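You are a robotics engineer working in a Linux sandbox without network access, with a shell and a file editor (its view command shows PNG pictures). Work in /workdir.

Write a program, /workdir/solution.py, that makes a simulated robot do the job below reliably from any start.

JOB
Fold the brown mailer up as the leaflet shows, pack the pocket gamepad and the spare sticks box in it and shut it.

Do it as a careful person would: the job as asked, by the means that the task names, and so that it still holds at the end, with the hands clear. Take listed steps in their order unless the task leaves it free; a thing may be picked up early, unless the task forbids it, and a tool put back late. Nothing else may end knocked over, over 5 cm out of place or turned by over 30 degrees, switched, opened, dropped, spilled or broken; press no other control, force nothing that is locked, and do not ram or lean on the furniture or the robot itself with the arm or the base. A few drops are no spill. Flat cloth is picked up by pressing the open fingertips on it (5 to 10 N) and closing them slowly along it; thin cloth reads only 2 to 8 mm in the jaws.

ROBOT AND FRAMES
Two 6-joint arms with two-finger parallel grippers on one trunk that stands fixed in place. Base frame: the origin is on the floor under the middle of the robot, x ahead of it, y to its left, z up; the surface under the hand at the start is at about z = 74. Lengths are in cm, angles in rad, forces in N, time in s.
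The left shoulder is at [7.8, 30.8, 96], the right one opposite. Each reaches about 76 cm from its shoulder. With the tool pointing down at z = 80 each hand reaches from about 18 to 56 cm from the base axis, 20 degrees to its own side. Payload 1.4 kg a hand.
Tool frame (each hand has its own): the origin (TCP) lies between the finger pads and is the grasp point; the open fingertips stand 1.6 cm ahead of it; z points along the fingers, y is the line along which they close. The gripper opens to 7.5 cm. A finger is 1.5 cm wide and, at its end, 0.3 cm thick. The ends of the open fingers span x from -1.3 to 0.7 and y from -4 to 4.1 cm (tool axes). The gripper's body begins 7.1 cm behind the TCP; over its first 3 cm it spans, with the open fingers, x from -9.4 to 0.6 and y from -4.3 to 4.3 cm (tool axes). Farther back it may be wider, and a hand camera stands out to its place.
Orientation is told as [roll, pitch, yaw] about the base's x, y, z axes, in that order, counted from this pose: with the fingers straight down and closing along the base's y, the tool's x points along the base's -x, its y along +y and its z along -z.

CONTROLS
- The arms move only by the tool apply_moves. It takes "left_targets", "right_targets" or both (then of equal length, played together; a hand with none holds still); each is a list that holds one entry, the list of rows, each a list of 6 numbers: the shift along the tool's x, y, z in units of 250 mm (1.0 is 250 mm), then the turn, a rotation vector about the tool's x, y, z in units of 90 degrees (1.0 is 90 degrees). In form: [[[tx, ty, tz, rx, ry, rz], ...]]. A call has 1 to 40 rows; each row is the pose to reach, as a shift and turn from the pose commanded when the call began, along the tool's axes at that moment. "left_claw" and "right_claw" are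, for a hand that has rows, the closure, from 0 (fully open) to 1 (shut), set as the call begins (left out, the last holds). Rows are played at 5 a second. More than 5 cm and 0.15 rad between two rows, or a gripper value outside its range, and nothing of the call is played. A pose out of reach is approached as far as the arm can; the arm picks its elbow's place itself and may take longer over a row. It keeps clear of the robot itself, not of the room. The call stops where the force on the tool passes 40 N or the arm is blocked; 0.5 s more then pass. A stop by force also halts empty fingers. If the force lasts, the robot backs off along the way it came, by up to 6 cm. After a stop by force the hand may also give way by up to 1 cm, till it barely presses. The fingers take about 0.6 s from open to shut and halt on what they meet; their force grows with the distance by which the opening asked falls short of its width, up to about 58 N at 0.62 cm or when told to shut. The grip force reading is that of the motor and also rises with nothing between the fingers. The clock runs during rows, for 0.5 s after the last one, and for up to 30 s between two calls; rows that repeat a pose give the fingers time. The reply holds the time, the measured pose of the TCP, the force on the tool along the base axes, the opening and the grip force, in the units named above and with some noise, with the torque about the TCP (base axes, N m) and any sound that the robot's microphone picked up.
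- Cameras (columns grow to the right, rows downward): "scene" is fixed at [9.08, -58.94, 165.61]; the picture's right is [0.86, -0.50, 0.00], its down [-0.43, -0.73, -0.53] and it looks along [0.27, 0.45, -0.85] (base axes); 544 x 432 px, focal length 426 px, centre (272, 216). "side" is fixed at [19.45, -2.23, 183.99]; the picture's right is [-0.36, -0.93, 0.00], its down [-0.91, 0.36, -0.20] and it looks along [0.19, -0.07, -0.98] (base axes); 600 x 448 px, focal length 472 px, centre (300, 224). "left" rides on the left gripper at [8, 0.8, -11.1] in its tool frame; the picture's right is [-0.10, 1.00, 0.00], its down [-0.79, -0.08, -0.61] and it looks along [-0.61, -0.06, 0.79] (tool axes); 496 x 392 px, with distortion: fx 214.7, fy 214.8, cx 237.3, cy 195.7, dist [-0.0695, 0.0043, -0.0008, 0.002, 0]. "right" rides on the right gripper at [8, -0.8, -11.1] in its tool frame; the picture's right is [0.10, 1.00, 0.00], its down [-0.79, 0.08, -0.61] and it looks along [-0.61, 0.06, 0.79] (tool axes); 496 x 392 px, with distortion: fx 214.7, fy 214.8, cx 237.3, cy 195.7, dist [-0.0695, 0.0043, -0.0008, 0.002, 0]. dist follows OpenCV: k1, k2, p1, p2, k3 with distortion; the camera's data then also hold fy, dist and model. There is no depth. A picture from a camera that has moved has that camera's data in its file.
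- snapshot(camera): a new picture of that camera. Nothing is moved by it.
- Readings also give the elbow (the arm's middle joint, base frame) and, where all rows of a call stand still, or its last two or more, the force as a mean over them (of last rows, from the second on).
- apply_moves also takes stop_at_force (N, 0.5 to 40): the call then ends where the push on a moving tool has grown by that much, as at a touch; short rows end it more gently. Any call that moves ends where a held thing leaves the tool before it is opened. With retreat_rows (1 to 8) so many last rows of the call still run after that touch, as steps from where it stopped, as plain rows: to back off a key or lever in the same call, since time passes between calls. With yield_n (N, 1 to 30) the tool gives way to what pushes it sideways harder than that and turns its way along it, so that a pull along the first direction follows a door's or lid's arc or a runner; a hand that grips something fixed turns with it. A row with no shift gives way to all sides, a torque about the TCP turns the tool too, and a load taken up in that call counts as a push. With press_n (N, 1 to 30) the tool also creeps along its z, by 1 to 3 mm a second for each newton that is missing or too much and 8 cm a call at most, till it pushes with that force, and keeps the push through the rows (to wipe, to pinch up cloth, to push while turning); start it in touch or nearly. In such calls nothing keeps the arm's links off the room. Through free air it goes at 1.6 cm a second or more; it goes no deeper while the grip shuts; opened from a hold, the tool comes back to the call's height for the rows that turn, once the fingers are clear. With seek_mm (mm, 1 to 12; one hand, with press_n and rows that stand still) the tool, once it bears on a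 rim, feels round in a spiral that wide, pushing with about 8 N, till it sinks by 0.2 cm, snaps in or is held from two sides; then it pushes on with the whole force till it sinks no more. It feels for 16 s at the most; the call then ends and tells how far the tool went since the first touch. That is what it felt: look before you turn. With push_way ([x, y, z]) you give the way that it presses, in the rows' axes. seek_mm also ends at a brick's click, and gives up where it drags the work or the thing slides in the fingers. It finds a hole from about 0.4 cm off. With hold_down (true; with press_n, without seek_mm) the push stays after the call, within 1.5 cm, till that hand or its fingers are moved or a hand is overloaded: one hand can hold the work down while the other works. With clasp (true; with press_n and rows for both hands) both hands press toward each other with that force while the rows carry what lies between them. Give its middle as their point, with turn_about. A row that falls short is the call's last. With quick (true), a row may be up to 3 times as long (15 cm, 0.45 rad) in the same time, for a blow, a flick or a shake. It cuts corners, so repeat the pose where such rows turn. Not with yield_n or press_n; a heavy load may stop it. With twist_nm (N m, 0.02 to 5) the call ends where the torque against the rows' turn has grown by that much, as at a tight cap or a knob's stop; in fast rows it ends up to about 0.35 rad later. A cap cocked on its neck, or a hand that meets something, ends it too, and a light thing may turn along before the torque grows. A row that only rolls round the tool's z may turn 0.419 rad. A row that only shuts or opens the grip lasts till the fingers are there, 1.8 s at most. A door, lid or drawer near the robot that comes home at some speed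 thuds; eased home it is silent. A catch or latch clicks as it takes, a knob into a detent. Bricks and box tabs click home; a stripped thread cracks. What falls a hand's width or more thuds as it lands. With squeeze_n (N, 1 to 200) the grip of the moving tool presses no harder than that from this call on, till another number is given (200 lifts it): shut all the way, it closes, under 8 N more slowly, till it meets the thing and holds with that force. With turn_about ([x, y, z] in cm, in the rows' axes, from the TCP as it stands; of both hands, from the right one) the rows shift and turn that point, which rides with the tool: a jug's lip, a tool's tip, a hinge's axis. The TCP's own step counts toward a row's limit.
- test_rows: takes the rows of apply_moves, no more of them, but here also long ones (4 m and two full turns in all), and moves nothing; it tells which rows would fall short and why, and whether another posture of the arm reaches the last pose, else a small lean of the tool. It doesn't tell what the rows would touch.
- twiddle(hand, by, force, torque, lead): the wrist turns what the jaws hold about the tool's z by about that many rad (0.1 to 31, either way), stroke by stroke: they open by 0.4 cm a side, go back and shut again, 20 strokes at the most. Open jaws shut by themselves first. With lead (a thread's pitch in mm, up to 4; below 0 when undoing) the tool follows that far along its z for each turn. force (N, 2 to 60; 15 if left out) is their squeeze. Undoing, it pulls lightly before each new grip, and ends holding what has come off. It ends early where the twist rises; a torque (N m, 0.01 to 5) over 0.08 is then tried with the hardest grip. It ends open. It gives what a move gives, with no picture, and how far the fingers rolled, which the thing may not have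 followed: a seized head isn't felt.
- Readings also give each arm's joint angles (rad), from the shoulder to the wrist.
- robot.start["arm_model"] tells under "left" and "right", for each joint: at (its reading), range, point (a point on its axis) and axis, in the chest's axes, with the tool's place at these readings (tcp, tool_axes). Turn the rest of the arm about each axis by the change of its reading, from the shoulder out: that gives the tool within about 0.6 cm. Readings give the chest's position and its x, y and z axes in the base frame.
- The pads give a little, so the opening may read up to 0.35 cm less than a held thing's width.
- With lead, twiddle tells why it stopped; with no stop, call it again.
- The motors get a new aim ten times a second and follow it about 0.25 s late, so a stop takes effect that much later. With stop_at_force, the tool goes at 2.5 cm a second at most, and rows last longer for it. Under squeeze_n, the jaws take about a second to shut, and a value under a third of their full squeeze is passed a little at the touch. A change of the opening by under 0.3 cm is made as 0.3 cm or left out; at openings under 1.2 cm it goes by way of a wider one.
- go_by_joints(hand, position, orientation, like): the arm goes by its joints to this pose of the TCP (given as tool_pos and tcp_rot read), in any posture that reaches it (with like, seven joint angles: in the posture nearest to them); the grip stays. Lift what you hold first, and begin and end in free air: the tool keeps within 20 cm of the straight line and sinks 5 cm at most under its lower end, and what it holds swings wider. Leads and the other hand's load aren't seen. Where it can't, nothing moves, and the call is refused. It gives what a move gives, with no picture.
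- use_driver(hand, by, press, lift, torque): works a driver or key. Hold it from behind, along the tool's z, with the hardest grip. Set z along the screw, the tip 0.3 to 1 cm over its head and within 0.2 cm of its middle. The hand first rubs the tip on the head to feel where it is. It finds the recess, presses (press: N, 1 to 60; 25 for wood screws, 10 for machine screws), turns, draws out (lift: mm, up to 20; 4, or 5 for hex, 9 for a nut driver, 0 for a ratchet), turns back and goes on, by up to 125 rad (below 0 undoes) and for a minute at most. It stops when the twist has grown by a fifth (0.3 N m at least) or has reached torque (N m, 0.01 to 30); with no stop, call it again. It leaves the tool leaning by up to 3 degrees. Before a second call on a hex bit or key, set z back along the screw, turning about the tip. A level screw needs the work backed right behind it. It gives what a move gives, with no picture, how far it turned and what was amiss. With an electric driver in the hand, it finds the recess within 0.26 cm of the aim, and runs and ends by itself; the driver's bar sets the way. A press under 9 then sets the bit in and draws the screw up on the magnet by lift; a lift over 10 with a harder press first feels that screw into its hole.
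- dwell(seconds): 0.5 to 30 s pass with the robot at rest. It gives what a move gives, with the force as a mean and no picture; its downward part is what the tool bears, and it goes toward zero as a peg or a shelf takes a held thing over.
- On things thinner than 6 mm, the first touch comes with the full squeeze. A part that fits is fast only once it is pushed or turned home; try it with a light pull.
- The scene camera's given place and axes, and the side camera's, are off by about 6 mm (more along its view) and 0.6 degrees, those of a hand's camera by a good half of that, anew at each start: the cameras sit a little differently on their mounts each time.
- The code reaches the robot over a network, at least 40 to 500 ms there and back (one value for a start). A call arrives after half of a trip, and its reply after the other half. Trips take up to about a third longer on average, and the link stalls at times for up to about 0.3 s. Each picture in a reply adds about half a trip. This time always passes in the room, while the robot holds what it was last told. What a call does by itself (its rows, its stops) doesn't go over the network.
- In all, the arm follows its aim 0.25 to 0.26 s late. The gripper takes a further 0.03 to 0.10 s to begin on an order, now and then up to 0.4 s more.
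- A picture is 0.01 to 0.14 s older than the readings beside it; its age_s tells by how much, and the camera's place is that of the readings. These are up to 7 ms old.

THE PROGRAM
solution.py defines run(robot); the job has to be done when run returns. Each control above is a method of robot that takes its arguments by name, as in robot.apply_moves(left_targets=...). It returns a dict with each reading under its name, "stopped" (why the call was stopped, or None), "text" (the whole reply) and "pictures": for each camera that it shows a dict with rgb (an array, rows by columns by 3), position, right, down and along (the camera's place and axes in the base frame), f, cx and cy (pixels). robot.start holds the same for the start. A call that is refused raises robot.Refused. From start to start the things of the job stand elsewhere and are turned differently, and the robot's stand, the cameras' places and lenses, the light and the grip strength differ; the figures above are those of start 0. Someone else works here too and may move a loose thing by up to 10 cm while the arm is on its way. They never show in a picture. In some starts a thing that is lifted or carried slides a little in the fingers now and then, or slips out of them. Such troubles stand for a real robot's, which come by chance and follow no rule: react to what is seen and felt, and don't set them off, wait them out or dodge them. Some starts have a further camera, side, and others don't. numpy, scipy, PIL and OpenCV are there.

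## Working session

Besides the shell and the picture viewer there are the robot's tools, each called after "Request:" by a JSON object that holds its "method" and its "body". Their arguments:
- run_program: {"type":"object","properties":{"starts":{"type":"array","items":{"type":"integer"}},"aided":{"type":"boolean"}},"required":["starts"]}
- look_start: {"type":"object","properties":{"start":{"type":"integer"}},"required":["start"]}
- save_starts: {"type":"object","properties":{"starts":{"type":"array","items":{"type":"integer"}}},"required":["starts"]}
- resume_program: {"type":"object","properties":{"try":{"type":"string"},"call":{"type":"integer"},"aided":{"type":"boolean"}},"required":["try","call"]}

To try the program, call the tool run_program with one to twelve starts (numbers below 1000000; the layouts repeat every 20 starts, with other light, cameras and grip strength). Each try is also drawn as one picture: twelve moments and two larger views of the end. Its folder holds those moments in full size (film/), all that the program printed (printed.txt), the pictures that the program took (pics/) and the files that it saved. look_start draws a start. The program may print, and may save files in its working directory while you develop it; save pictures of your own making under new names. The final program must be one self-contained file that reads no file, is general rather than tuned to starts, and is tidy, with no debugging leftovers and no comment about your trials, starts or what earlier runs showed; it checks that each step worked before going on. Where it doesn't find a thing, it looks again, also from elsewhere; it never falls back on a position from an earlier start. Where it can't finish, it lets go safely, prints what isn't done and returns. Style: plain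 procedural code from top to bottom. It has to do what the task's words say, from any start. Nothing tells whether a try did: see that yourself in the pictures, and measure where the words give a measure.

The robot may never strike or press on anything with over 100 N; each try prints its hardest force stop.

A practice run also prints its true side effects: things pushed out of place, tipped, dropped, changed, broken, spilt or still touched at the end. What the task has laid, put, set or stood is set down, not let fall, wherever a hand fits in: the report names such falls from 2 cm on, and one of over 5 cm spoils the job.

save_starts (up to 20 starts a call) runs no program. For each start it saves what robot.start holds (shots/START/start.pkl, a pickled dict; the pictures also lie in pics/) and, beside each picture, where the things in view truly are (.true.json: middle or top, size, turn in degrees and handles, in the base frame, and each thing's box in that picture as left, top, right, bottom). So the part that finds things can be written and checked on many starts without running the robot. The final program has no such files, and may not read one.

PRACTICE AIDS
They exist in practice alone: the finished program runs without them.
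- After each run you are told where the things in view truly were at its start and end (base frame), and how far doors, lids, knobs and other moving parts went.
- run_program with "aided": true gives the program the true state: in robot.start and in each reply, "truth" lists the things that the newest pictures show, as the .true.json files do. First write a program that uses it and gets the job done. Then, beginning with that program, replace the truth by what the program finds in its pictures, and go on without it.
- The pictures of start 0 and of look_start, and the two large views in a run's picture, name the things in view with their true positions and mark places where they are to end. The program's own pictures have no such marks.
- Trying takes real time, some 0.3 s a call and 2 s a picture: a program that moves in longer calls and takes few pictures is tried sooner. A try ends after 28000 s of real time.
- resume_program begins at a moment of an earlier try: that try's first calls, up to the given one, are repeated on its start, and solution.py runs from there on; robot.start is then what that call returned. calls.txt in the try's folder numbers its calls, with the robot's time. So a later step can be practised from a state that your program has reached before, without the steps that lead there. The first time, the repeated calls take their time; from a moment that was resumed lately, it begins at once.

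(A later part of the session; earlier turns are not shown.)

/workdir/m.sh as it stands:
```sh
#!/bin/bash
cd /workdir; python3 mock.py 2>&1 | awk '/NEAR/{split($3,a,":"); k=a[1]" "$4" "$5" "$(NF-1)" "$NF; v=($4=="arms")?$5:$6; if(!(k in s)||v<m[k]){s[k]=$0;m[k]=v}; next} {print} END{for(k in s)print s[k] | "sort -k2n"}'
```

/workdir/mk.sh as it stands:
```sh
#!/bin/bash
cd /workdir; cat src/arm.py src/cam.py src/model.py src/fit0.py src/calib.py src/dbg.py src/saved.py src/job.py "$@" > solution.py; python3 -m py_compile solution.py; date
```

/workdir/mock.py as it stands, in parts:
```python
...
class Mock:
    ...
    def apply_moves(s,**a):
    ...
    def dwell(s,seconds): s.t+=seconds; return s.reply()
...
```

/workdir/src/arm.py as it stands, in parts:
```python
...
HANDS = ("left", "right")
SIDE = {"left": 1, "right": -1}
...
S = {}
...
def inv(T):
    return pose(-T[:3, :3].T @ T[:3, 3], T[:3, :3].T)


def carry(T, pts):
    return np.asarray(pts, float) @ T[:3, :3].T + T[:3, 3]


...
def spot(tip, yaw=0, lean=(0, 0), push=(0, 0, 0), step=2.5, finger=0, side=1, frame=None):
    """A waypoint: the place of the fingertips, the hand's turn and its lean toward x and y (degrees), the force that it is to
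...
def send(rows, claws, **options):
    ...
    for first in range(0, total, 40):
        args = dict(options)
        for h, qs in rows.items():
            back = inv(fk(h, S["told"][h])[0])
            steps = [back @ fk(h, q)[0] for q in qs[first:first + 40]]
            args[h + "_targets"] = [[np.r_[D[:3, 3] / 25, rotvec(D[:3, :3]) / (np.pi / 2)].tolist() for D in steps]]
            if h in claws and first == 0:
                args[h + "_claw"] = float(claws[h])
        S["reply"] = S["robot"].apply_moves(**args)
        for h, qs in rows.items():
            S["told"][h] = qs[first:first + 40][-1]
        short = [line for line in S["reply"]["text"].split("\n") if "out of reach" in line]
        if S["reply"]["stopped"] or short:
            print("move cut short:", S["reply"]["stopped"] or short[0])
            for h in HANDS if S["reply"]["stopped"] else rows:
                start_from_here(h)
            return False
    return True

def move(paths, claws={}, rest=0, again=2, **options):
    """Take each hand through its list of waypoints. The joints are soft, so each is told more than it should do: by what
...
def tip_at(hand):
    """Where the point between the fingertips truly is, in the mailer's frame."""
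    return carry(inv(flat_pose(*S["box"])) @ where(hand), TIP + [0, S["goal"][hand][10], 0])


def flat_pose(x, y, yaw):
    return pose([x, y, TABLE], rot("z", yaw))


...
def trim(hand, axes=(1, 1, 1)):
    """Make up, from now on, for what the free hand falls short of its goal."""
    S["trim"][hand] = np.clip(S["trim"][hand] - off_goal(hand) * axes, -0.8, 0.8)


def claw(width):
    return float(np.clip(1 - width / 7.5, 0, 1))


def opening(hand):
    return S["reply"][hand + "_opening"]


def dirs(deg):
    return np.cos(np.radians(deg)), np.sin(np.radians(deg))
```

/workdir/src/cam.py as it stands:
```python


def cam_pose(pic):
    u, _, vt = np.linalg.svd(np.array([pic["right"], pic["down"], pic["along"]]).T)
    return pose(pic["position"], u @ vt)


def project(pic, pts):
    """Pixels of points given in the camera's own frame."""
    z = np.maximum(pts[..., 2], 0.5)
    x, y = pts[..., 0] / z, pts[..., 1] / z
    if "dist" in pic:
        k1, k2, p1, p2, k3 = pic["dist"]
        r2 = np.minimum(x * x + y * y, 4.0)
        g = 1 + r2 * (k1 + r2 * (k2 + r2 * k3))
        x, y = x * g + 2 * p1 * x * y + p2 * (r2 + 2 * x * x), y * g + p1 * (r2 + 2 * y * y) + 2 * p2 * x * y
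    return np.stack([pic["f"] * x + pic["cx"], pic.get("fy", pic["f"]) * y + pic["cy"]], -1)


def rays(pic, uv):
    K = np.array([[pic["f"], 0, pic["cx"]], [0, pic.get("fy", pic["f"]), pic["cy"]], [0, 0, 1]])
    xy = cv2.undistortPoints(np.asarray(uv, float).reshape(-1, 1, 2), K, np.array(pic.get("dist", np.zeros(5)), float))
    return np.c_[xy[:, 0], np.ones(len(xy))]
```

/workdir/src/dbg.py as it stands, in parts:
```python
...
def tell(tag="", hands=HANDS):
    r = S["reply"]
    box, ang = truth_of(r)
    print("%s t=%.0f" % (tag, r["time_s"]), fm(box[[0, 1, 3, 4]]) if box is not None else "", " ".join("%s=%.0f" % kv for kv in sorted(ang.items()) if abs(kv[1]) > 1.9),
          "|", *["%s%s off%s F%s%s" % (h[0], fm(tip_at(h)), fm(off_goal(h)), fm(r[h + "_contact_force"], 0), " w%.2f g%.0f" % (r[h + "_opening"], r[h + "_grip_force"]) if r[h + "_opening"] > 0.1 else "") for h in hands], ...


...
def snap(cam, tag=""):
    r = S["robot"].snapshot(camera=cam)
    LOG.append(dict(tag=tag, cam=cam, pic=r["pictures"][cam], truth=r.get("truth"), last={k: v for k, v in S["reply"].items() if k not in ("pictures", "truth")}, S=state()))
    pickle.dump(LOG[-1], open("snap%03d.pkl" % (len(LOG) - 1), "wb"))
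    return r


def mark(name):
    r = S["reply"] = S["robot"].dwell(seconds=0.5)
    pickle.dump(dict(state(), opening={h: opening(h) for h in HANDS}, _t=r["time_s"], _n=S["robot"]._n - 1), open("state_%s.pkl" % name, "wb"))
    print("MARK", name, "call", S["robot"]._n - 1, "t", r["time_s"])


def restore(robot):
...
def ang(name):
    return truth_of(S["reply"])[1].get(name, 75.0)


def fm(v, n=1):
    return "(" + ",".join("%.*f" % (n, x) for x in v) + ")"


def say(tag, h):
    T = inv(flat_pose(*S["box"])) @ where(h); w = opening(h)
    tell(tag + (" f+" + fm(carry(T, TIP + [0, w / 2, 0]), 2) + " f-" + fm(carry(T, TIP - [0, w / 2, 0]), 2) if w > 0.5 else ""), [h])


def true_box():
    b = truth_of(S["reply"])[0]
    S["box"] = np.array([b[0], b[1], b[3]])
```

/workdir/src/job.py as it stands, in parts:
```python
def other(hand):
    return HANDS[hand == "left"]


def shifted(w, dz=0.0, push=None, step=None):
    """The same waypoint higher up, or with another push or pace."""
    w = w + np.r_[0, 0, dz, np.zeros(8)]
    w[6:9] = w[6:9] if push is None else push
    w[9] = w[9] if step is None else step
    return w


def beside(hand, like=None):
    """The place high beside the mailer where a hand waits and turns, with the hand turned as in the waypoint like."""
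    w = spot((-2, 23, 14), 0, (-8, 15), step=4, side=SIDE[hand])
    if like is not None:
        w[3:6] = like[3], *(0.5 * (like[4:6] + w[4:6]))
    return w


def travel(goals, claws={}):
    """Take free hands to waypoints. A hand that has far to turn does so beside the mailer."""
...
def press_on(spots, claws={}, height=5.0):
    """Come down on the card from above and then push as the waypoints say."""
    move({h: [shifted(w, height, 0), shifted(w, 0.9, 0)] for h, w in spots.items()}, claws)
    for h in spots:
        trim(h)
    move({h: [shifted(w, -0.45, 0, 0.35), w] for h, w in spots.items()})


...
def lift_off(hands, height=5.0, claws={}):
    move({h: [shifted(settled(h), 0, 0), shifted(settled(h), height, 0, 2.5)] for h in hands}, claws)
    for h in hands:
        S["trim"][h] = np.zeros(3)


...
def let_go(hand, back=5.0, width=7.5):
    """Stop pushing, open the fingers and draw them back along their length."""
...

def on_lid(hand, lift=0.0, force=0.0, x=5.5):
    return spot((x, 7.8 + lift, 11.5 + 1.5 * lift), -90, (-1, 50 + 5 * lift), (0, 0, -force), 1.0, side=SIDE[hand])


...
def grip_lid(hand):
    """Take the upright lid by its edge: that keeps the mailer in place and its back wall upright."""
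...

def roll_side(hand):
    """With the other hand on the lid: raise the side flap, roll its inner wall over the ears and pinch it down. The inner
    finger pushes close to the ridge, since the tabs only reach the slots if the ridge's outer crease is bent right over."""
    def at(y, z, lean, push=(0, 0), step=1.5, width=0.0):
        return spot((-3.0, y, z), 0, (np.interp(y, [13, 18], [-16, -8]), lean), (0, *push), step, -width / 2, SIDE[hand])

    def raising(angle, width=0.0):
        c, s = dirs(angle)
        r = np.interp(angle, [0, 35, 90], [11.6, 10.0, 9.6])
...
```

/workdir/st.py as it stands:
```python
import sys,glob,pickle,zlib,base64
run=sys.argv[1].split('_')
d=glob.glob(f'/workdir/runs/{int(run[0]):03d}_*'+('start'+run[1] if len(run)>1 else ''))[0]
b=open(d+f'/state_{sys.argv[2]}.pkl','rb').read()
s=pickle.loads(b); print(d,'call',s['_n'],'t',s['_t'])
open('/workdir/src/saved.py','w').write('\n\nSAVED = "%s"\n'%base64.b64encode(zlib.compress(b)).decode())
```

```bash
cd /workdir && python3 - <<'EOF'
s=open('src/arm.py').read()
s=s.replace('''        S["reply"] = S["robot"].apply_moves(**args)
''','''        S["reply"] = S["robot"].apply_moves(**args)
        S["clicks"] = S.get("clicks", 0) + S["reply"]["text"].count("click")
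''')
open('src/arm.py','w').write(s)
s=open('src/job.py').read()
a=s.index('def roll_side')
s=s[:a]+'''def at_side(hand, y, z, lean, push=(0, 0), step=1.5, width=0.0):
    """A waypoint for the inner finger of a hand that works on its side wall."""
    return spot((-3.0, y, z), 0, (np.interp(y, [13, 18], [-16, -8]), lean), (0, *push), step, -width / 2, SIDE[hand])


def raise_side(hand):
    """The hand on the lid tips the mailer, so that this one gets under the side flap, raises it and bends it over."""
    at = lambda *a, **k: at_side(hand, *a, **k)

    def raising(angle, width=0.0):
        c, s = dirs(angle)
        r = np.interp(angle, [0, 35, 90], [11.6, 10.0, 9.6])
        return at(9.82 + r * c, 0.3 + r * s, np.interp(angle, [10, 70], [48, 25]), (-0.8 * s, 0.8 * c), width=width)

    holder = other(hand)
    travel({hand: at(25, 8, 40)}, {hand: 1})
    move({hand: [at(25, 4, 48, step=2.5), at(25, 2, 48)], holder: [on_lid(holder), on_lid(holder, 1)]}); tell("tipped")
    trim(hand)
    move({hand: [at(24.5, 1.2, 48), at(21.6, 1.2, 48), raising(12)]}); say("under", hand)
    move({holder: [on_lid(holder), on_lid(holder, 0, 9)], hand: [raising(16), raising(22)]})
    move({hand: [raising(a) for a in (35, 50, 62, 72)]}); say("72", hand)
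    move({hand: [raising(74, 2.6)]}, {hand: claw(2.6)})
    move({hand: [raising(76, 5.2)]}, {hand: claw(5.2)}); say("open", hand)
    trim(hand, (1, 0, 1)); true_box()
    move({hand: [raising(85, 5.2), at(8.7, 9.6, 25, (-2.4, -1), 1.2, 5.2), at(7.0, 8.9, 25, (-1.7, -2), 1.0, 5.2), at(6.0, 7.5, 25, (-0.5, -3), 1.0, 5.2)]}); say("80", hand)


def gather_side(hand):
    """Catch a side flap that has sprung open again."""
    at = lambda *a, **k: at_side(hand, *a, **k, width=5.2)
    travel({hand: at(11.5, 11, 25)}, {hand: claw(5.2)})
    trim(hand)
    move({hand: [at(11.2, 7.2, 25), at(8.5, 7.4, 25, (-1, -1), 1.0), at(6.0, 7.0, 25, (-2, -2), 1.0)]}); say("gathered", hand)


def latch_side(hand):
    """Roll the inner wall down, pinch it over the ears and draw it down till its tabs click into the floor. The inner finger
    pushes close to the ridge, since the tabs only reach the slots if the ridge's outer crease is bent right over."""
    at = lambda *a, **k: at_side(hand, *a, **k)
    S["clicks"] = 0
    move({hand: [at(6.9, 6.9, 25, (0, -3), 0.6, 3.9)]}, {hand: claw(3.9)}); say("3.9", hand)
    move({hand: [at(7.8, 6.7, 25, (0, -4), 0.6, 2.7)]}, {hand: claw(2.7)}); say("95", hand)
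    move({hand: [at(7.7, 5.5, 22, (0, -6), 0.4, 2.7), at(7.6, 4.3, 12, (0, -4), 0.6, 2.7), at(7.6, 2.8, 0, (0, -2), 0.6, 2.7)]}); say("156", hand)
    move({hand: [at(9.45, 2.8, 0)]}, {hand: 1}, rest=4, squeeze_n=200); say("pinch", hand)
    for squeeze, push in ((8, 8), (8, 12), (12, 16)):
        move({hand: [at(9.45, 2.8, 0, (0, -push))]}, {hand: 1}, rest=2, squeeze_n=squeeze); say("drag", hand)
        if S["clicks"] or tip_at(hand)[2] < 1.2:
            break
    k = hand[0].upper()
    S["angles"].update({"outer" + k: 90, "top" + k: 90, "inner" + k: 90})
    let_go(hand, 7, 3.0); say("free", hand)


def on_ridge(hand, z=6.6, force=0.0, step=1.0):
    return spot((-3.0, 9.35, z), 0, (-16, 0), (0, 0, -force), step, side=SIDE[hand])


def press_ridge(hand):
    """Press a side wall's top down level."""
    move({hand: [on_ridge(hand, 8.5, step=2.5)]}, {hand: 1}, rest=1)
    trim(hand)
    move({hand: [on_ridge(hand, 7.3), on_ridge(hand, step=0.4), on_ridge(hand, force=7), on_ridge(hand, force=13)]}, rest=1); say("pressed", hand)
    move({hand: [on_ridge(hand), on_ridge(hand, 9), beside(hand)]})
    S["trim"][hand] = np.zeros(3)


def pick(hand, place, width, along=0.0):
    """Take a thing that lies at (x, y, yaw) by its long sides. Tells whether it is in the hand."""
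    yaw = SIDE[hand] * ((SIDE[hand] * place[2] + 115) % 180 - 115)
    at = lambda z, step=2.5: spot((along, 0, z), step=step, frame=(place[0], place[1], yaw))
    travel({hand: at(12)}, {hand: 0})
    move({hand: [at(3.5)]})
    trim(hand)
    move({hand: [at(1.5, 1.0), at(0.45, 0.5)]}); say("around", hand)
    move({hand: [at(0.45)] * 4}, {hand: 1}, squeeze_n=15); say("taken", hand)
    move({hand: [at(3, 1.0), at(12)]}, again=0); say("lifted", hand)
    S["trim"][hand] = np.zeros(3)
    return abs(opening(hand) - width) < 0.5


def put_in(hand, x, y, lean, width):
    """Set the held thing on the mailer's floor, lengthwise along the back wall."""
    low = 0.75 + width / 2 * abs(dirs(lean)[1])
    at = lambda z, push=0, step=2.5: spot((x + (z - low) * np.tan(np.radians(lean)) * (z < 9), y, z), -90, (lean, 0), (0, 0, -push), step, side=SIDE[hand])
    above = spot((-1, y, 11), -90, (0, 0), side=SIDE[hand])
    move({hand: [spot((-3, 20, 12), -90, side=SIDE[hand]), above]}, again=0); say("above", hand)
    trim(hand)
    move({hand: [at(7.5), at(2.5), at(low, 0, 0.6), at(low, 2)]}, again=0); say("down", hand)
    move({hand: [at(low)] * 2}, {hand: claw(width + 0.6)}, squeeze_n=200); say("opened", hand)
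    move({hand: [at(3.5, 0, 1.0), at(7.5), above]}); say("out", hand)


def push_back(hand, y):
    """Push the gamepad up to the back wall."""
    at = lambda x, z, lean, step=2.5: spot((x, y, z), -90, (lean, 0), step=step, side=SIDE[hand])
    move({hand: [at(-2.2, 8, 9)]}, {hand: 1}, rest=1)
    move({hand: [at(-3.2, 3, 9), at(-3.3, 1.0, 9, 1.0), at(-1.5, 1.0, 0, 0.8), at(0.2, 1.0, -4, 0.6)]}); say("pushed", hand)
    move({hand: [at(-0.6, 1.2, -4), at(-1, 10, 0), beside(hand, at(0, 0, 0))]})
    S["trim"][hand] = np.zeros(3)


def fold_tuck(hand, top=130):
    def at(angle, torque=0.0, clear=0.0, step=1.5):
        c, s = dirs(angle)
        return spot((5.66 - 4 * s + (0.7 + clear) * c, 2, 17.44 + 4 * c + (0.2 + clear) * s), 0, (-4, 12), np.array([-c, 0, -s]) * torque / 4, step, side=SIDE[hand])

    travel({hand: spot((4, 14, 27), 0, (-4, 12), side=SIDE[hand])}, {hand: 1})
    move({hand: [shifted(at(0, clear=1.5), 5, step=3), at(0, clear=1.5)]})
    trim(hand)
    move({hand: [at(0), at(25, 8), at(50, 13), at(75, 14), at(100, 14), at(top, 15)]}, rest=5); say("tuck", hand)
    move({hand: [at(100, 7), at(75, 1), at(60, clear=1.5), spot((1, 14, 24), 0, (-4, 12), side=SIDE[hand])]}); say("free", hand)
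    S["trim"][hand] = np.zeros(3)
    S["angles"]["tuck"] = 0.56 * top


def fold_wing(hand, top=148):
    def at(angle, torque=0.0, clear=0.0, step=1.5):
        c, s = dirs(angle)
        return spot((5.66 - 4.1 * s + (0.6 + clear) * c, 8.67 + 4.1 * c + (0.6 + clear) * s, 12.7), 72, (np.interp(angle, [0, 150], [5, -15]), 45),
                    np.array([-c, -s, 0]) * torque / 4.1, step, side=SIDE[hand])

    travel({hand: spot((7.5, 19, 16), 72, (0, 35), side=SIDE[hand])}, {hand: 1})
    move({hand: [at(0, clear=1.3, step=2.5)]})
    trim(hand)
    move({hand: [at(0), at(20, 5), at(40, 8), at(60, 8), at(80, 8)]}); say("80", hand)
    move({hand: [at(100, 8), at(118, 8), at(135, 8), at(top, 9)]}, rest=5); say("wing", hand)
    move({hand: [at(125, 5), at(105, 2), at(85), at(75, clear=2), spot((0, 19, 15), 72, (-5, 30), side=SIDE[hand])]}); say("free", hand)
    S["trim"][hand] = np.zeros(3)
    S["angles"]["wing" + hand[0].upper()] = 0.56 * top


def hold_ridge(hand):
    hold = spot((-2.0, 9.6, 6.6), 0, (-18, 35), (0, 0, -15), side=SIDE[hand])
    travel({hand: shifted(hold, 4, 0) + spot((0, 4, 0), frame=(0, 0, S["box"][2]), side=SIDE[hand]) * np.r_[1, 1, np.zeros(9)]}, {hand: 1})
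    press_on({hand: hold}, height=2.0)


def shut_lid(hand):
    """One finger tips the lid from behind, while the other keeps the tuck in."""
    def at(angle, r, lean, width=4.8, torque=0.0, clear=0.0, step=1.2):
        c, s = dirs(angle)
        return spot((5.66 - r * s + (0.2 + clear) * c, 1, 6.44 + r * c + (0.2 + clear) * s), -90, (lean, 0), np.array([-c, 0, -s]) * torque / r, step, width / 2, SIDE[hand])

    start = at(0, 9.7, 15, clear=0.5)
    travel({hand: spot((0, 16, 25), -90, (5, 0), side=SIDE[hand])}, {hand: claw(4.8)})
    move({hand: [shifted(start, 7, step=3)]})
    trim(hand); say("over", hand)
    move({hand: [start]}); say("astride", hand)
    for angle, r, lean in ((15, 8.4, 15), (30, 6.7, 12), (45, 6, 3), (55, 6, -4), (66, 6, -12)):
        S["angles"].update(lid=angle, tuck=112)
        move({hand: [at(angle, r, lean, torque=min(angle / 3, 14))]}); say("%d" % angle, hand)
    mark("66")
    move({hand: [at(68, 6, -5, 7.4, 15)]}, {hand: claw(7.4)}); say("opened", hand)
    S["angles"].update(lid=90, tuck=90)
    move({hand: [at(78, 6.3, 10, 7.4, 22), at(90, 7, 12, 7.4, 40)]}, rest=5); say("shut", hand)
    move({hand: [at(90, 7, 12, 7.4, 70)]}, rest=15); say("held", hand)
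    move({hand: [at(90, 7, 12, 7.4), shifted(at(90, 7, 12, 7.4), 6, step=2.5)]}); say("free", hand)
    S["trim"][hand] = np.zeros(3)
'''
s=s.replace('''def on_lid(hand, lift=0.0, force=0.0, x=5.5):
    return spot((x, 7.8 + lift, 11.5 + 1.5 * lift), -90, (-1, 50 + 5 * lift)''','''def on_lid(hand, lift=0.0, force=0.0, x=5.5):
    return spot((x, 7.8 + lift, 11.5 + 1.5 * lift), -90, (-1, 55 + 5 * lift)''')
open('src/job.py','w').write(s)
EOF
cat > src/e21.py <<'EOF'


THINGS = {"pocket gamepad": (46.7, 22.2, -157), "spare sticks box": (45.4, -32, -119)}


def look(tag):
    r = snap("scene"); S["reply"] = S["robot"].dwell(seconds=0.5); tell(tag); true_box()
    for t in r["truth"]:
        if t["name"] in THINGS:
            THINGS[t["name"]] = (*t["centre"][:2], t["yaw"])
            print("   ", t["name"], fm(carry(inv(flat_pose(*S["box"])), t["centre"])), t["yaw"] - S["box"][2], t["tilt"])


def run(robot):
    restore(robot)
    print([k for k in robot.start if k[:4] not in ("left", "righ")])
    S["angles"].update(outerL=50, topL=54, innerL=62)
    let_go("left", 10); true_box()
    grip_lid("right"); true_box()
    gather_side("left")
    latch_side("left"); true_box()
    press_ridge("left")
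    let_go("right", 10)
    travel({h: beside(h) for h in HANDS})
    look("sides"); mark("sides")
    if ang("outerL") < 70:
        return
    print(pick("left", THINGS["pocket gamepad"], 5.0)); true_box()
    put_in("left", 0.4, 2.2, 0, 5.0)
    push_back("left", 2.2)
    look("gamepad"); mark("gamepad")
    print(pick("right", THINGS["spare sticks box"], 4.5, -1.2)); true_box()
    put_in("right", -2.2, 5.5, 13, 4.5)
    travel({"right": beside("right", S["goal"]["right"])})
    look("packed"); mark("packed")
    grip_lid("left"); true_box()
    fold_tuck("right")
    fold_wing("right")
    let_go("left", 10)
    look("wingR"); mark("wingR")
    hold_ridge("right"); true_box()
    fold_wing("left")
    look("wingL"); mark("wingL")
    shut_lid("left")
    lift_off(["right"])
    travel({h: beside(h, S["goal"][h]) for h in HANDS})
    look("end")
EOF
python3 st.py 51 pressed && ./mk.sh src/e21.py && ./m.sh | grep -v "card 0.[0-3] f[12].1 \(wing\)"
```

```text
/workdir/runs/051_start12 call 12 t 435.1
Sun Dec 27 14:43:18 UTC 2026
)  | l(2.8,5.5,12.6) off(-0.1,0.0,-0.1) F(0,-1,-1)
free t=171 (36.2,-1.5,4.0,0.0)  | l(-0.1,18.8,14.9) off(-0.1,-0.2,-0.1) F(0,-1,-1)
wingL t=172 (36.2,-1.5,4.0,0.0)  | l(-0.1,18.8,14.9) off(-0.1,-0.2,-0.1) F(0,-1,-1) r(-1.7,-9.3,7.0) off(0.3,0.4,0.4) F(1,0,1)
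MARK wingL call 90 t 172.8999999999993

Traceback (most recent call last):
  File "/workdir/mock.py", line 58, in <module>
    with contextlib.redirect_stdout(buf): P.run(m)
                                          ~~~~~^^^
  File "/workdir/solution.py", line 1024, in run
    shut_lid("left")
    ~~~~~~~~^^^^^^^^
  File "/workdir/solution.py", line 968, in shut_lid
    move({hand: [shifted(start, 7, step=3)]})
    ~~~~^^^^^^^^^^^^^^^^^^^^^^^^^^^^^^^^^^^^^
  File "/workdir/solution.py", line 255, in move
    raise GiveUp("the %s hand can't reach %s" % (h, goal[:3].round()))
solution.GiveUp: the left hand can't reach [41.  2. 97.]
```

```bash
cd /workdir && cat src/arm.py && cat mk.sh m.sh
```

```text
import numpy as np
import cv2
from scipy.spatial.transform import Rotation

HANDS = ("left", "right")
SIDE = {"left": 1, "right": -1}
DOWN = np.diag([-1.0, 1.0, -1.0])
TIP = np.array([0.0, 0.0, 1.6])
JOINTS = [0, 1, 3, 4, 5, 6]
STIFFNESS = np.array([60.0, 62, 60, 10, 10, 9])
TABLE = 74.0
S = {}


class GiveUp(Exception):
    pass


def expm(v):
    return cv2.Rodrigues(np.asarray(v, float))[0]


def rotvec(R):
    return Rotation.from_matrix(R).as_rotvec()


def rot(axis, deg):
    return expm(np.eye(3)["xyz".index(axis)] * np.radians(deg))


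def pose(p=(0, 0, 0), R=np.eye(3)):
    T = np.eye(4)
    T[:3, :3] = R
    T[:3, 3] = p
    return T


def inv(T):
    return pose(-T[:3, :3].T @ T[:3, 3], T[:3, :3].T)


def carry(T, pts):
    return np.asarray(pts, float) @ T[:3, :3].T + T[:3, 3]


def square(R):
    u, _, vt = np.linalg.svd(R)
    return u @ vt


def read_pose(r, hand):
    return pose(r[hand + "_tool_pos"], Rotation.from_euler("xyz", r[hand + "_tcp_rot"]).as_matrix() @ DOWN)


def fk(hand, q):
    """Tool pose, joint points and joint axes of the ideal arm."""
    m = S["arm"][hand]
    T = pose(S["chest"])
    pts, axes = [], []
    for k in range(6):
        p, a = m["point"][k], m["axis"][k]
        pts.append(T[:3, :3] @ p + T[:3, 3])
        axes.append(T[:3, :3] @ a)
        R = expm(a * (q[k] - m["at"][k]))
        T = T @ pose(p - R @ p, R)
    return T @ m["tool"], np.array(pts), np.array(axes)


def ik(hand, goal, q0=None, spare=0.0):
    """Joint angles of the ideal arm for a tool pose, and how far they miss it. spare is kept from each joint's ends. Where
    the pose can't be had, the fingertips get there and the hand leans otherwise, which up to 17 degrees is no miss."""
    low, high = S["arm"][hand]["range"].T + np.radians(spare) * np.array([[1], [-1]])
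    if q0 is None:
        w = carry(goal, [-4.4, 0, -16.6]) - S["chest"] - S["arm"][hand]["point"][0]
        q0 = [-SIDE[hand] * np.arctan2(w[1], w[0]), 0.6, 1.7, 0.5, 1.57, 0.0]
    q = np.clip(q0, low, high)
    for _ in range(60):
        T, pts, axes = fk(hand, q)
        tip = carry(T, TIP)
        e = np.r_[carry(goal, TIP) - tip, 4 * rotvec(goal[:3, :3] @ T[:3, :3].T)]
        J = np.vstack([np.cross(axes, tip - pts).T, 4 * axes.T])
        for _ in range(2):
            d = np.linalg.solve(J.T @ J + 0.3 * np.eye(6), J.T @ e)
            J[:, ((q <= low) & (d < 0)) | ((q >= high) & (d > 0))] = 0
        if np.abs(d).max() < 1e-4:
            break
        q = np.clip(q + d * min(1, 0.4 / np.abs(d).max()), low, high)
    return q, np.linalg.norm(e[:3]) + 3 * max(0, np.linalg.norm(e[3:]) - 1.2)


def weight_torques(hand, q):
    T, p, a = fk(hand, q)
    places = np.array([p[0], (p[1] + p[2]) / 2, (p[2] + p[3]) / 2, (p[3] + p[4]) / 2, carry(T, [-4.4, 0, -15]), carry(T, [-3.5, 0, -9])])
    kg = np.array([0, 1.4, 1.0, 0.45, 0.4, 0.65])
    levers = np.array([kg[j:] @ (places[j:] - p[j]) for j in range(6)]) / 100
    return np.sum(a * np.cross(levers, [0, 0, -9.81]), 1)


# An arm's errors: joint offsets, sag per N m, backlash (all in degrees), shift and turn of its foot, turn of its camera.
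ERROR_MEAN = np.r_[np.zeros(6), 0, 0.05, 0.08, 0.5, 0.6, 0.1, 0.17, 0.06, 0.03, 0.01, 0.05, 0.02, np.zeros(12)]
ERROR_SPREAD = np.r_[1, 1, 1, 2, 3, 3, 0.01, 0.05, 0.08, 0.12, 0.25, 0.1, [0.04] * 6, [0.7] * 3, [0.5] * 3, [0.4] * 3, [0.05] * 3]


def joint_errors(hand, q, lean, p):
    return np.radians(p[:6] + p[6:12] * weight_torques(hand, q) + p[12:18] * lean)


def foot_error(p):
    at = np.array([30.0, 0, 75])
    R = expm(np.radians(p[21:24]))
    return pose(at + p[18:21] - R @ at, R)


def true_pose(hand, q, lean=0.0, p=None):
    """Where the tool truly is at these joint readings; lean is the side of the backlash that each joint is on."""
    p = S["errors"][hand] if p is None else p
    return foot_error(p) @ fk(hand, q + joint_errors(hand, q, lean, p))[0]


def joints_for(hand, T, q0=None):
    """The joint readings at which the tool truly is at T."""
    p = S["errors"][hand]
    q, miss = ik(hand, inv(foot_error(p)) @ T, q0, np.array([3, 3, 22, 11, 7, 7]))
    return q - joint_errors(hand, q, 0.0, p), miss


def joints(hand):
    return np.array(S["reply"][hand + "_joint angles"])[JOINTS]


def leaning(hand):
    return np.clip((joints(hand) - S["told"][hand]) / np.radians(0.2), -1, 1)


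def where(hand):
    """The tool's true pose now. What bends the motors beyond their friction also bends the links."""
    q = joints(hand)
    bent = q - S["told"][hand]
    load = STIFFNESS * (bent - np.clip(bent, -S["drag"][hand], S["drag"][hand]))
    return true_pose(hand, q + np.radians(S["errors"][hand][6:12]) * load, leaning(hand))


def begin(robot):
    r = robot.start
    S.update(robot=robot, chest=np.array(r["chest position"]), reply=r, arm={}, errors={}, told={}, aim={}, goal={}, way={}, drag={}, trim={})
    for h in HANDS:
        m = r["arm_model"][h]
        axes = np.array(m["axis"])[JOINTS]
        S["arm"][h] = dict(at=np.array(m["at"])[JOINTS], point=np.array(m["point"])[JOINTS], range=np.array(m["range"])[JOINTS],
                           axis=axes / np.linalg.norm(axes, axis=1)[:, None], tool=pose(m["tcp"], square(np.array(m["tool_axes"]).T)))
        S["errors"][h] = ERROR_MEAN.copy()
        S["drag"][h] = np.radians([0.22, 0.85, 0.55, 0.55, 0.42, 0.36])
        start_from_here(h)


def spot(tip, yaw=0, lean=(0, 0), push=(0, 0, 0), step=2.5, finger=0, side=1, frame=None):
    """A waypoint: the place of the fingertips, the hand's turn and its lean toward x and y (degrees), the force that it is to
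    push with, and the cm a row on the way there. With finger, the place is that of a point so far along the tool's y. It is
    given in a frame (x, y, yaw) on the table, by default the mailer's; side -1 mirrors it."""
    x, y, turn = S["box"] if frame is None else frame
    w = np.r_[tip, yaw, lean, push, step, finger] * [1, side, 1, side, 1, side, 1, side, 1, 1, side]
    for k in (0, 4, 6):
        w[k:k + 2] = rot("z", turn)[:2, :2] @ w[k:k + 2]
    return w + np.r_[x, y, TABLE, turn, np.zeros(7)]


def attitude(yaw, lean):
    return expm(np.radians([-lean[1], lean[0], 0])) @ rot("z", yaw) @ DOWN


def tool(w):
    R = attitude(w[3], w[4:6])
    return pose(w[:3] - R @ (TIP + [0, w[10], 0]), R)


def turn_and_lean(R):
    tilt = np.cross([0, 0, 1], -R[:, 2])
    tilt *= np.arccos(np.clip(-R[2, 2], -1, 1)) / (np.linalg.norm(tilt) + 1e-9)
    return np.degrees(rotvec(expm(-tilt) @ R @ DOWN)[2]), np.degrees([tilt[1], -tilt[0]])


def start_from_here(hand):
    S["told"][hand] = S["aim"][hand] = joints(hand)
    S["way"][hand] = np.zeros(6)
    S["trim"][hand] = np.zeros(3)
    T = where(hand)
    yaw, lean = turn_and_lean(T[:3, :3])
    S["goal"][hand] = np.r_[carry(T, TIP), yaw, lean, 0, 0, 0, 2.5, 0]


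def jump(hand, w):
    """Go through free air to a waypoint, by the joints."""
    q, miss = joints_for(hand, tool(w))
    if miss > 0.3:
        raise GiveUp("the %s hand can't reach %s" % (hand, w[:3].round()))
    N = fk(hand, q)[0]
    S["reply"] = S["robot"].go_by_joints(
        hand=hand, position=N[:3, 3].tolist(), like=np.insert(q, 2, 0).tolist(),
        orientation=Rotation.from_matrix(N[:3, :3] @ DOWN).as_euler("xyz").tolist())
    S["told"][hand] = S["aim"][hand] = q
    S["way"][hand] = np.zeros(6)
    S["trim"][hand] = np.zeros(3)
    S["goal"][hand] = w


def send(rows, claws, **options):
    """Play rows of joint angles, the same number for each hand."""
    rows = {h: [S["told"][h]] + list(qs) for h, qs in rows.items()}
    total = 0
    while total < len(next(iter(rows.values()))) - 1:
        steps = [inv(fk(h, qs[total])[0]) @ fk(h, qs[total + 1])[0] for h, qs in rows.items()]
        if any(np.linalg.norm(D[:3, 3]) > 4.9 or np.linalg.norm(rotvec(D[:3, :3])) > 0.147 for D in steps):
            for qs in rows.values():
                qs.insert(total + 1, (qs[total] + qs[total + 1]) / 2)
        else:
            total += 1
    rows = {h: qs[1:] for h, qs in rows.items()}
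    for first in range(0, total, 40):
        args = dict(options)
        for h, qs in rows.items():
            back = inv(fk(h, S["told"][h])[0])
            steps = [back @ fk(h, q)[0] for q in qs[first:first + 40]]
            args[h + "_targets"] = [[np.r_[D[:3, 3] / 25, rotvec(D[:3, :3]) / (np.pi / 2)].tolist() for D in steps]]
            if h in claws and first == 0:
                args[h + "_claw"] = float(claws[h])
        S["reply"] = S["robot"].apply_moves(**args)
        S["clicks"] = S.get("clicks", 0) + S["reply"]["text"].count("click")
        for h, qs in rows.items():
            S["told"][h] = qs[first:first + 40][-1]
        short = [line for line in S["reply"]["text"].split("\n") if "out of reach" in line]
        if S["reply"]["stopped"] or short:
            print("move cut short:", S["reply"]["stopped"] or short[0])
            for h in HANDS if S["reply"]["stopped"] else rows:
                start_from_here(h)
            return False
    return True


def move(paths, claws={}, rest=0, again=2, **options):
    """Take each hand through its list of waypoints. The joints are soft, so each is told more than it should do: by what
    the push will bend it, and by its friction."""
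    count = max(len(p) for p in paths.values())
    ways = {h: [S["goal"][h]] + list(p) + [p[-1]] * (count - len(p)) for h, p in paths.items()}
    rows = {h: [] for h in paths}
    for i in range(count):
        parts = 1
        for w in ways.values():
            d = w[i + 1] - w[i]
            parts = max(parts, np.linalg.norm(d[:3]) / w[i + 1][9], np.linalg.norm(d[3:6]) / 7.5, np.linalg.norm(d[6:9]) / 4)
        for h, w in ways.items():
            for t in np.linspace(0, 1, int(np.ceil(parts - 0.05)) + 1)[1:]:
                goal = w[i] + t * (w[i + 1] - w[i])
                q, miss = joints_for(h, pose(S["trim"][h]) @ tool(goal), S["aim"][h])
                if miss > 0.5:
                    raise GiveUp("the %s hand can't reach %s" % (h, goal[:3].round()))
                T, points, axes = fk(h, q)
                q = q + np.cross(axes, carry(T, TIP + [0, goal[10], 0]) - points) @ goal[6:9] / 100 * (1 / STIFFNESS + np.radians(S["errors"][h][6:12]))
                S["way"][h] = np.clip(S["way"][h] + (q - S["aim"][h]) / np.radians(0.08), -1, 1)
                S["aim"][h], S["goal"][h] = q, goal
                q = q + S["way"][h] * (S["drag"][h] + np.radians(S["errors"][h][12:18]))
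                rows[h].append(np.clip(q, *(S["arm"][h]["range"].T + [[0.01], [-0.01]])))
    goals = dict(S["goal"])
    done = send({h: qs + [qs[-1]] * rest for h, qs in rows.items()}, claws, **options)
    if not done and again and "left the tool" in (S["reply"]["stopped"] or ""):
        return move({h: [w] for h, w in goals.items()}, claws, rest, again - 1, **options)
    return done


def tip_at(hand):
    """Where the point between the fingertips truly is, in the mailer's frame."""
    return carry(inv(flat_pose(*S["box"])) @ where(hand), TIP + [0, S["goal"][hand][10], 0])


def flat_pose(x, y, yaw):
    return pose([x, y, TABLE], rot("z", yaw))


def off_goal(hand):
    return carry(where(hand), TIP + [0, S["goal"][hand][10], 0]) - S["goal"][hand][:3]


def trim(hand, axes=(1, 1, 1)):
    """Make up, from now on, for what the free hand falls short of its goal."""
    S["trim"][hand] = np.clip(S["trim"][hand] - off_goal(hand) * axes, -0.8, 0.8)


def claw(width):
    return float(np.clip(1 - width / 7.5, 0, 1))


def opening(hand):
    return S["reply"][hand + "_opening"]


def dirs(deg):
    return np.cos(np.radians(deg)), np.sin(np.radians(deg))
#!/bin/bash
cd /workdir; cat src/arm.py src/cam.py src/model.py src/fit0.py src/calib.py src/dbg.py src/saved.py src/job.py "$@" > solution.py; python3 -m py_compile solution.py; date
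#!/bin/bash
cd /workdir; python3 mock.py 2>&1 | awk '/NEAR/{split($3,a,":"); k=a[1]" "$4" "$5" "$(NF-1)" "$NF; v=($4=="arms")?$5:$6; if(!(k in s)||v<m[k]){s[k]=$0;m[k]=v}; next} {print} END{for(k in s)print s[k] | "sort -k2n"}'
```

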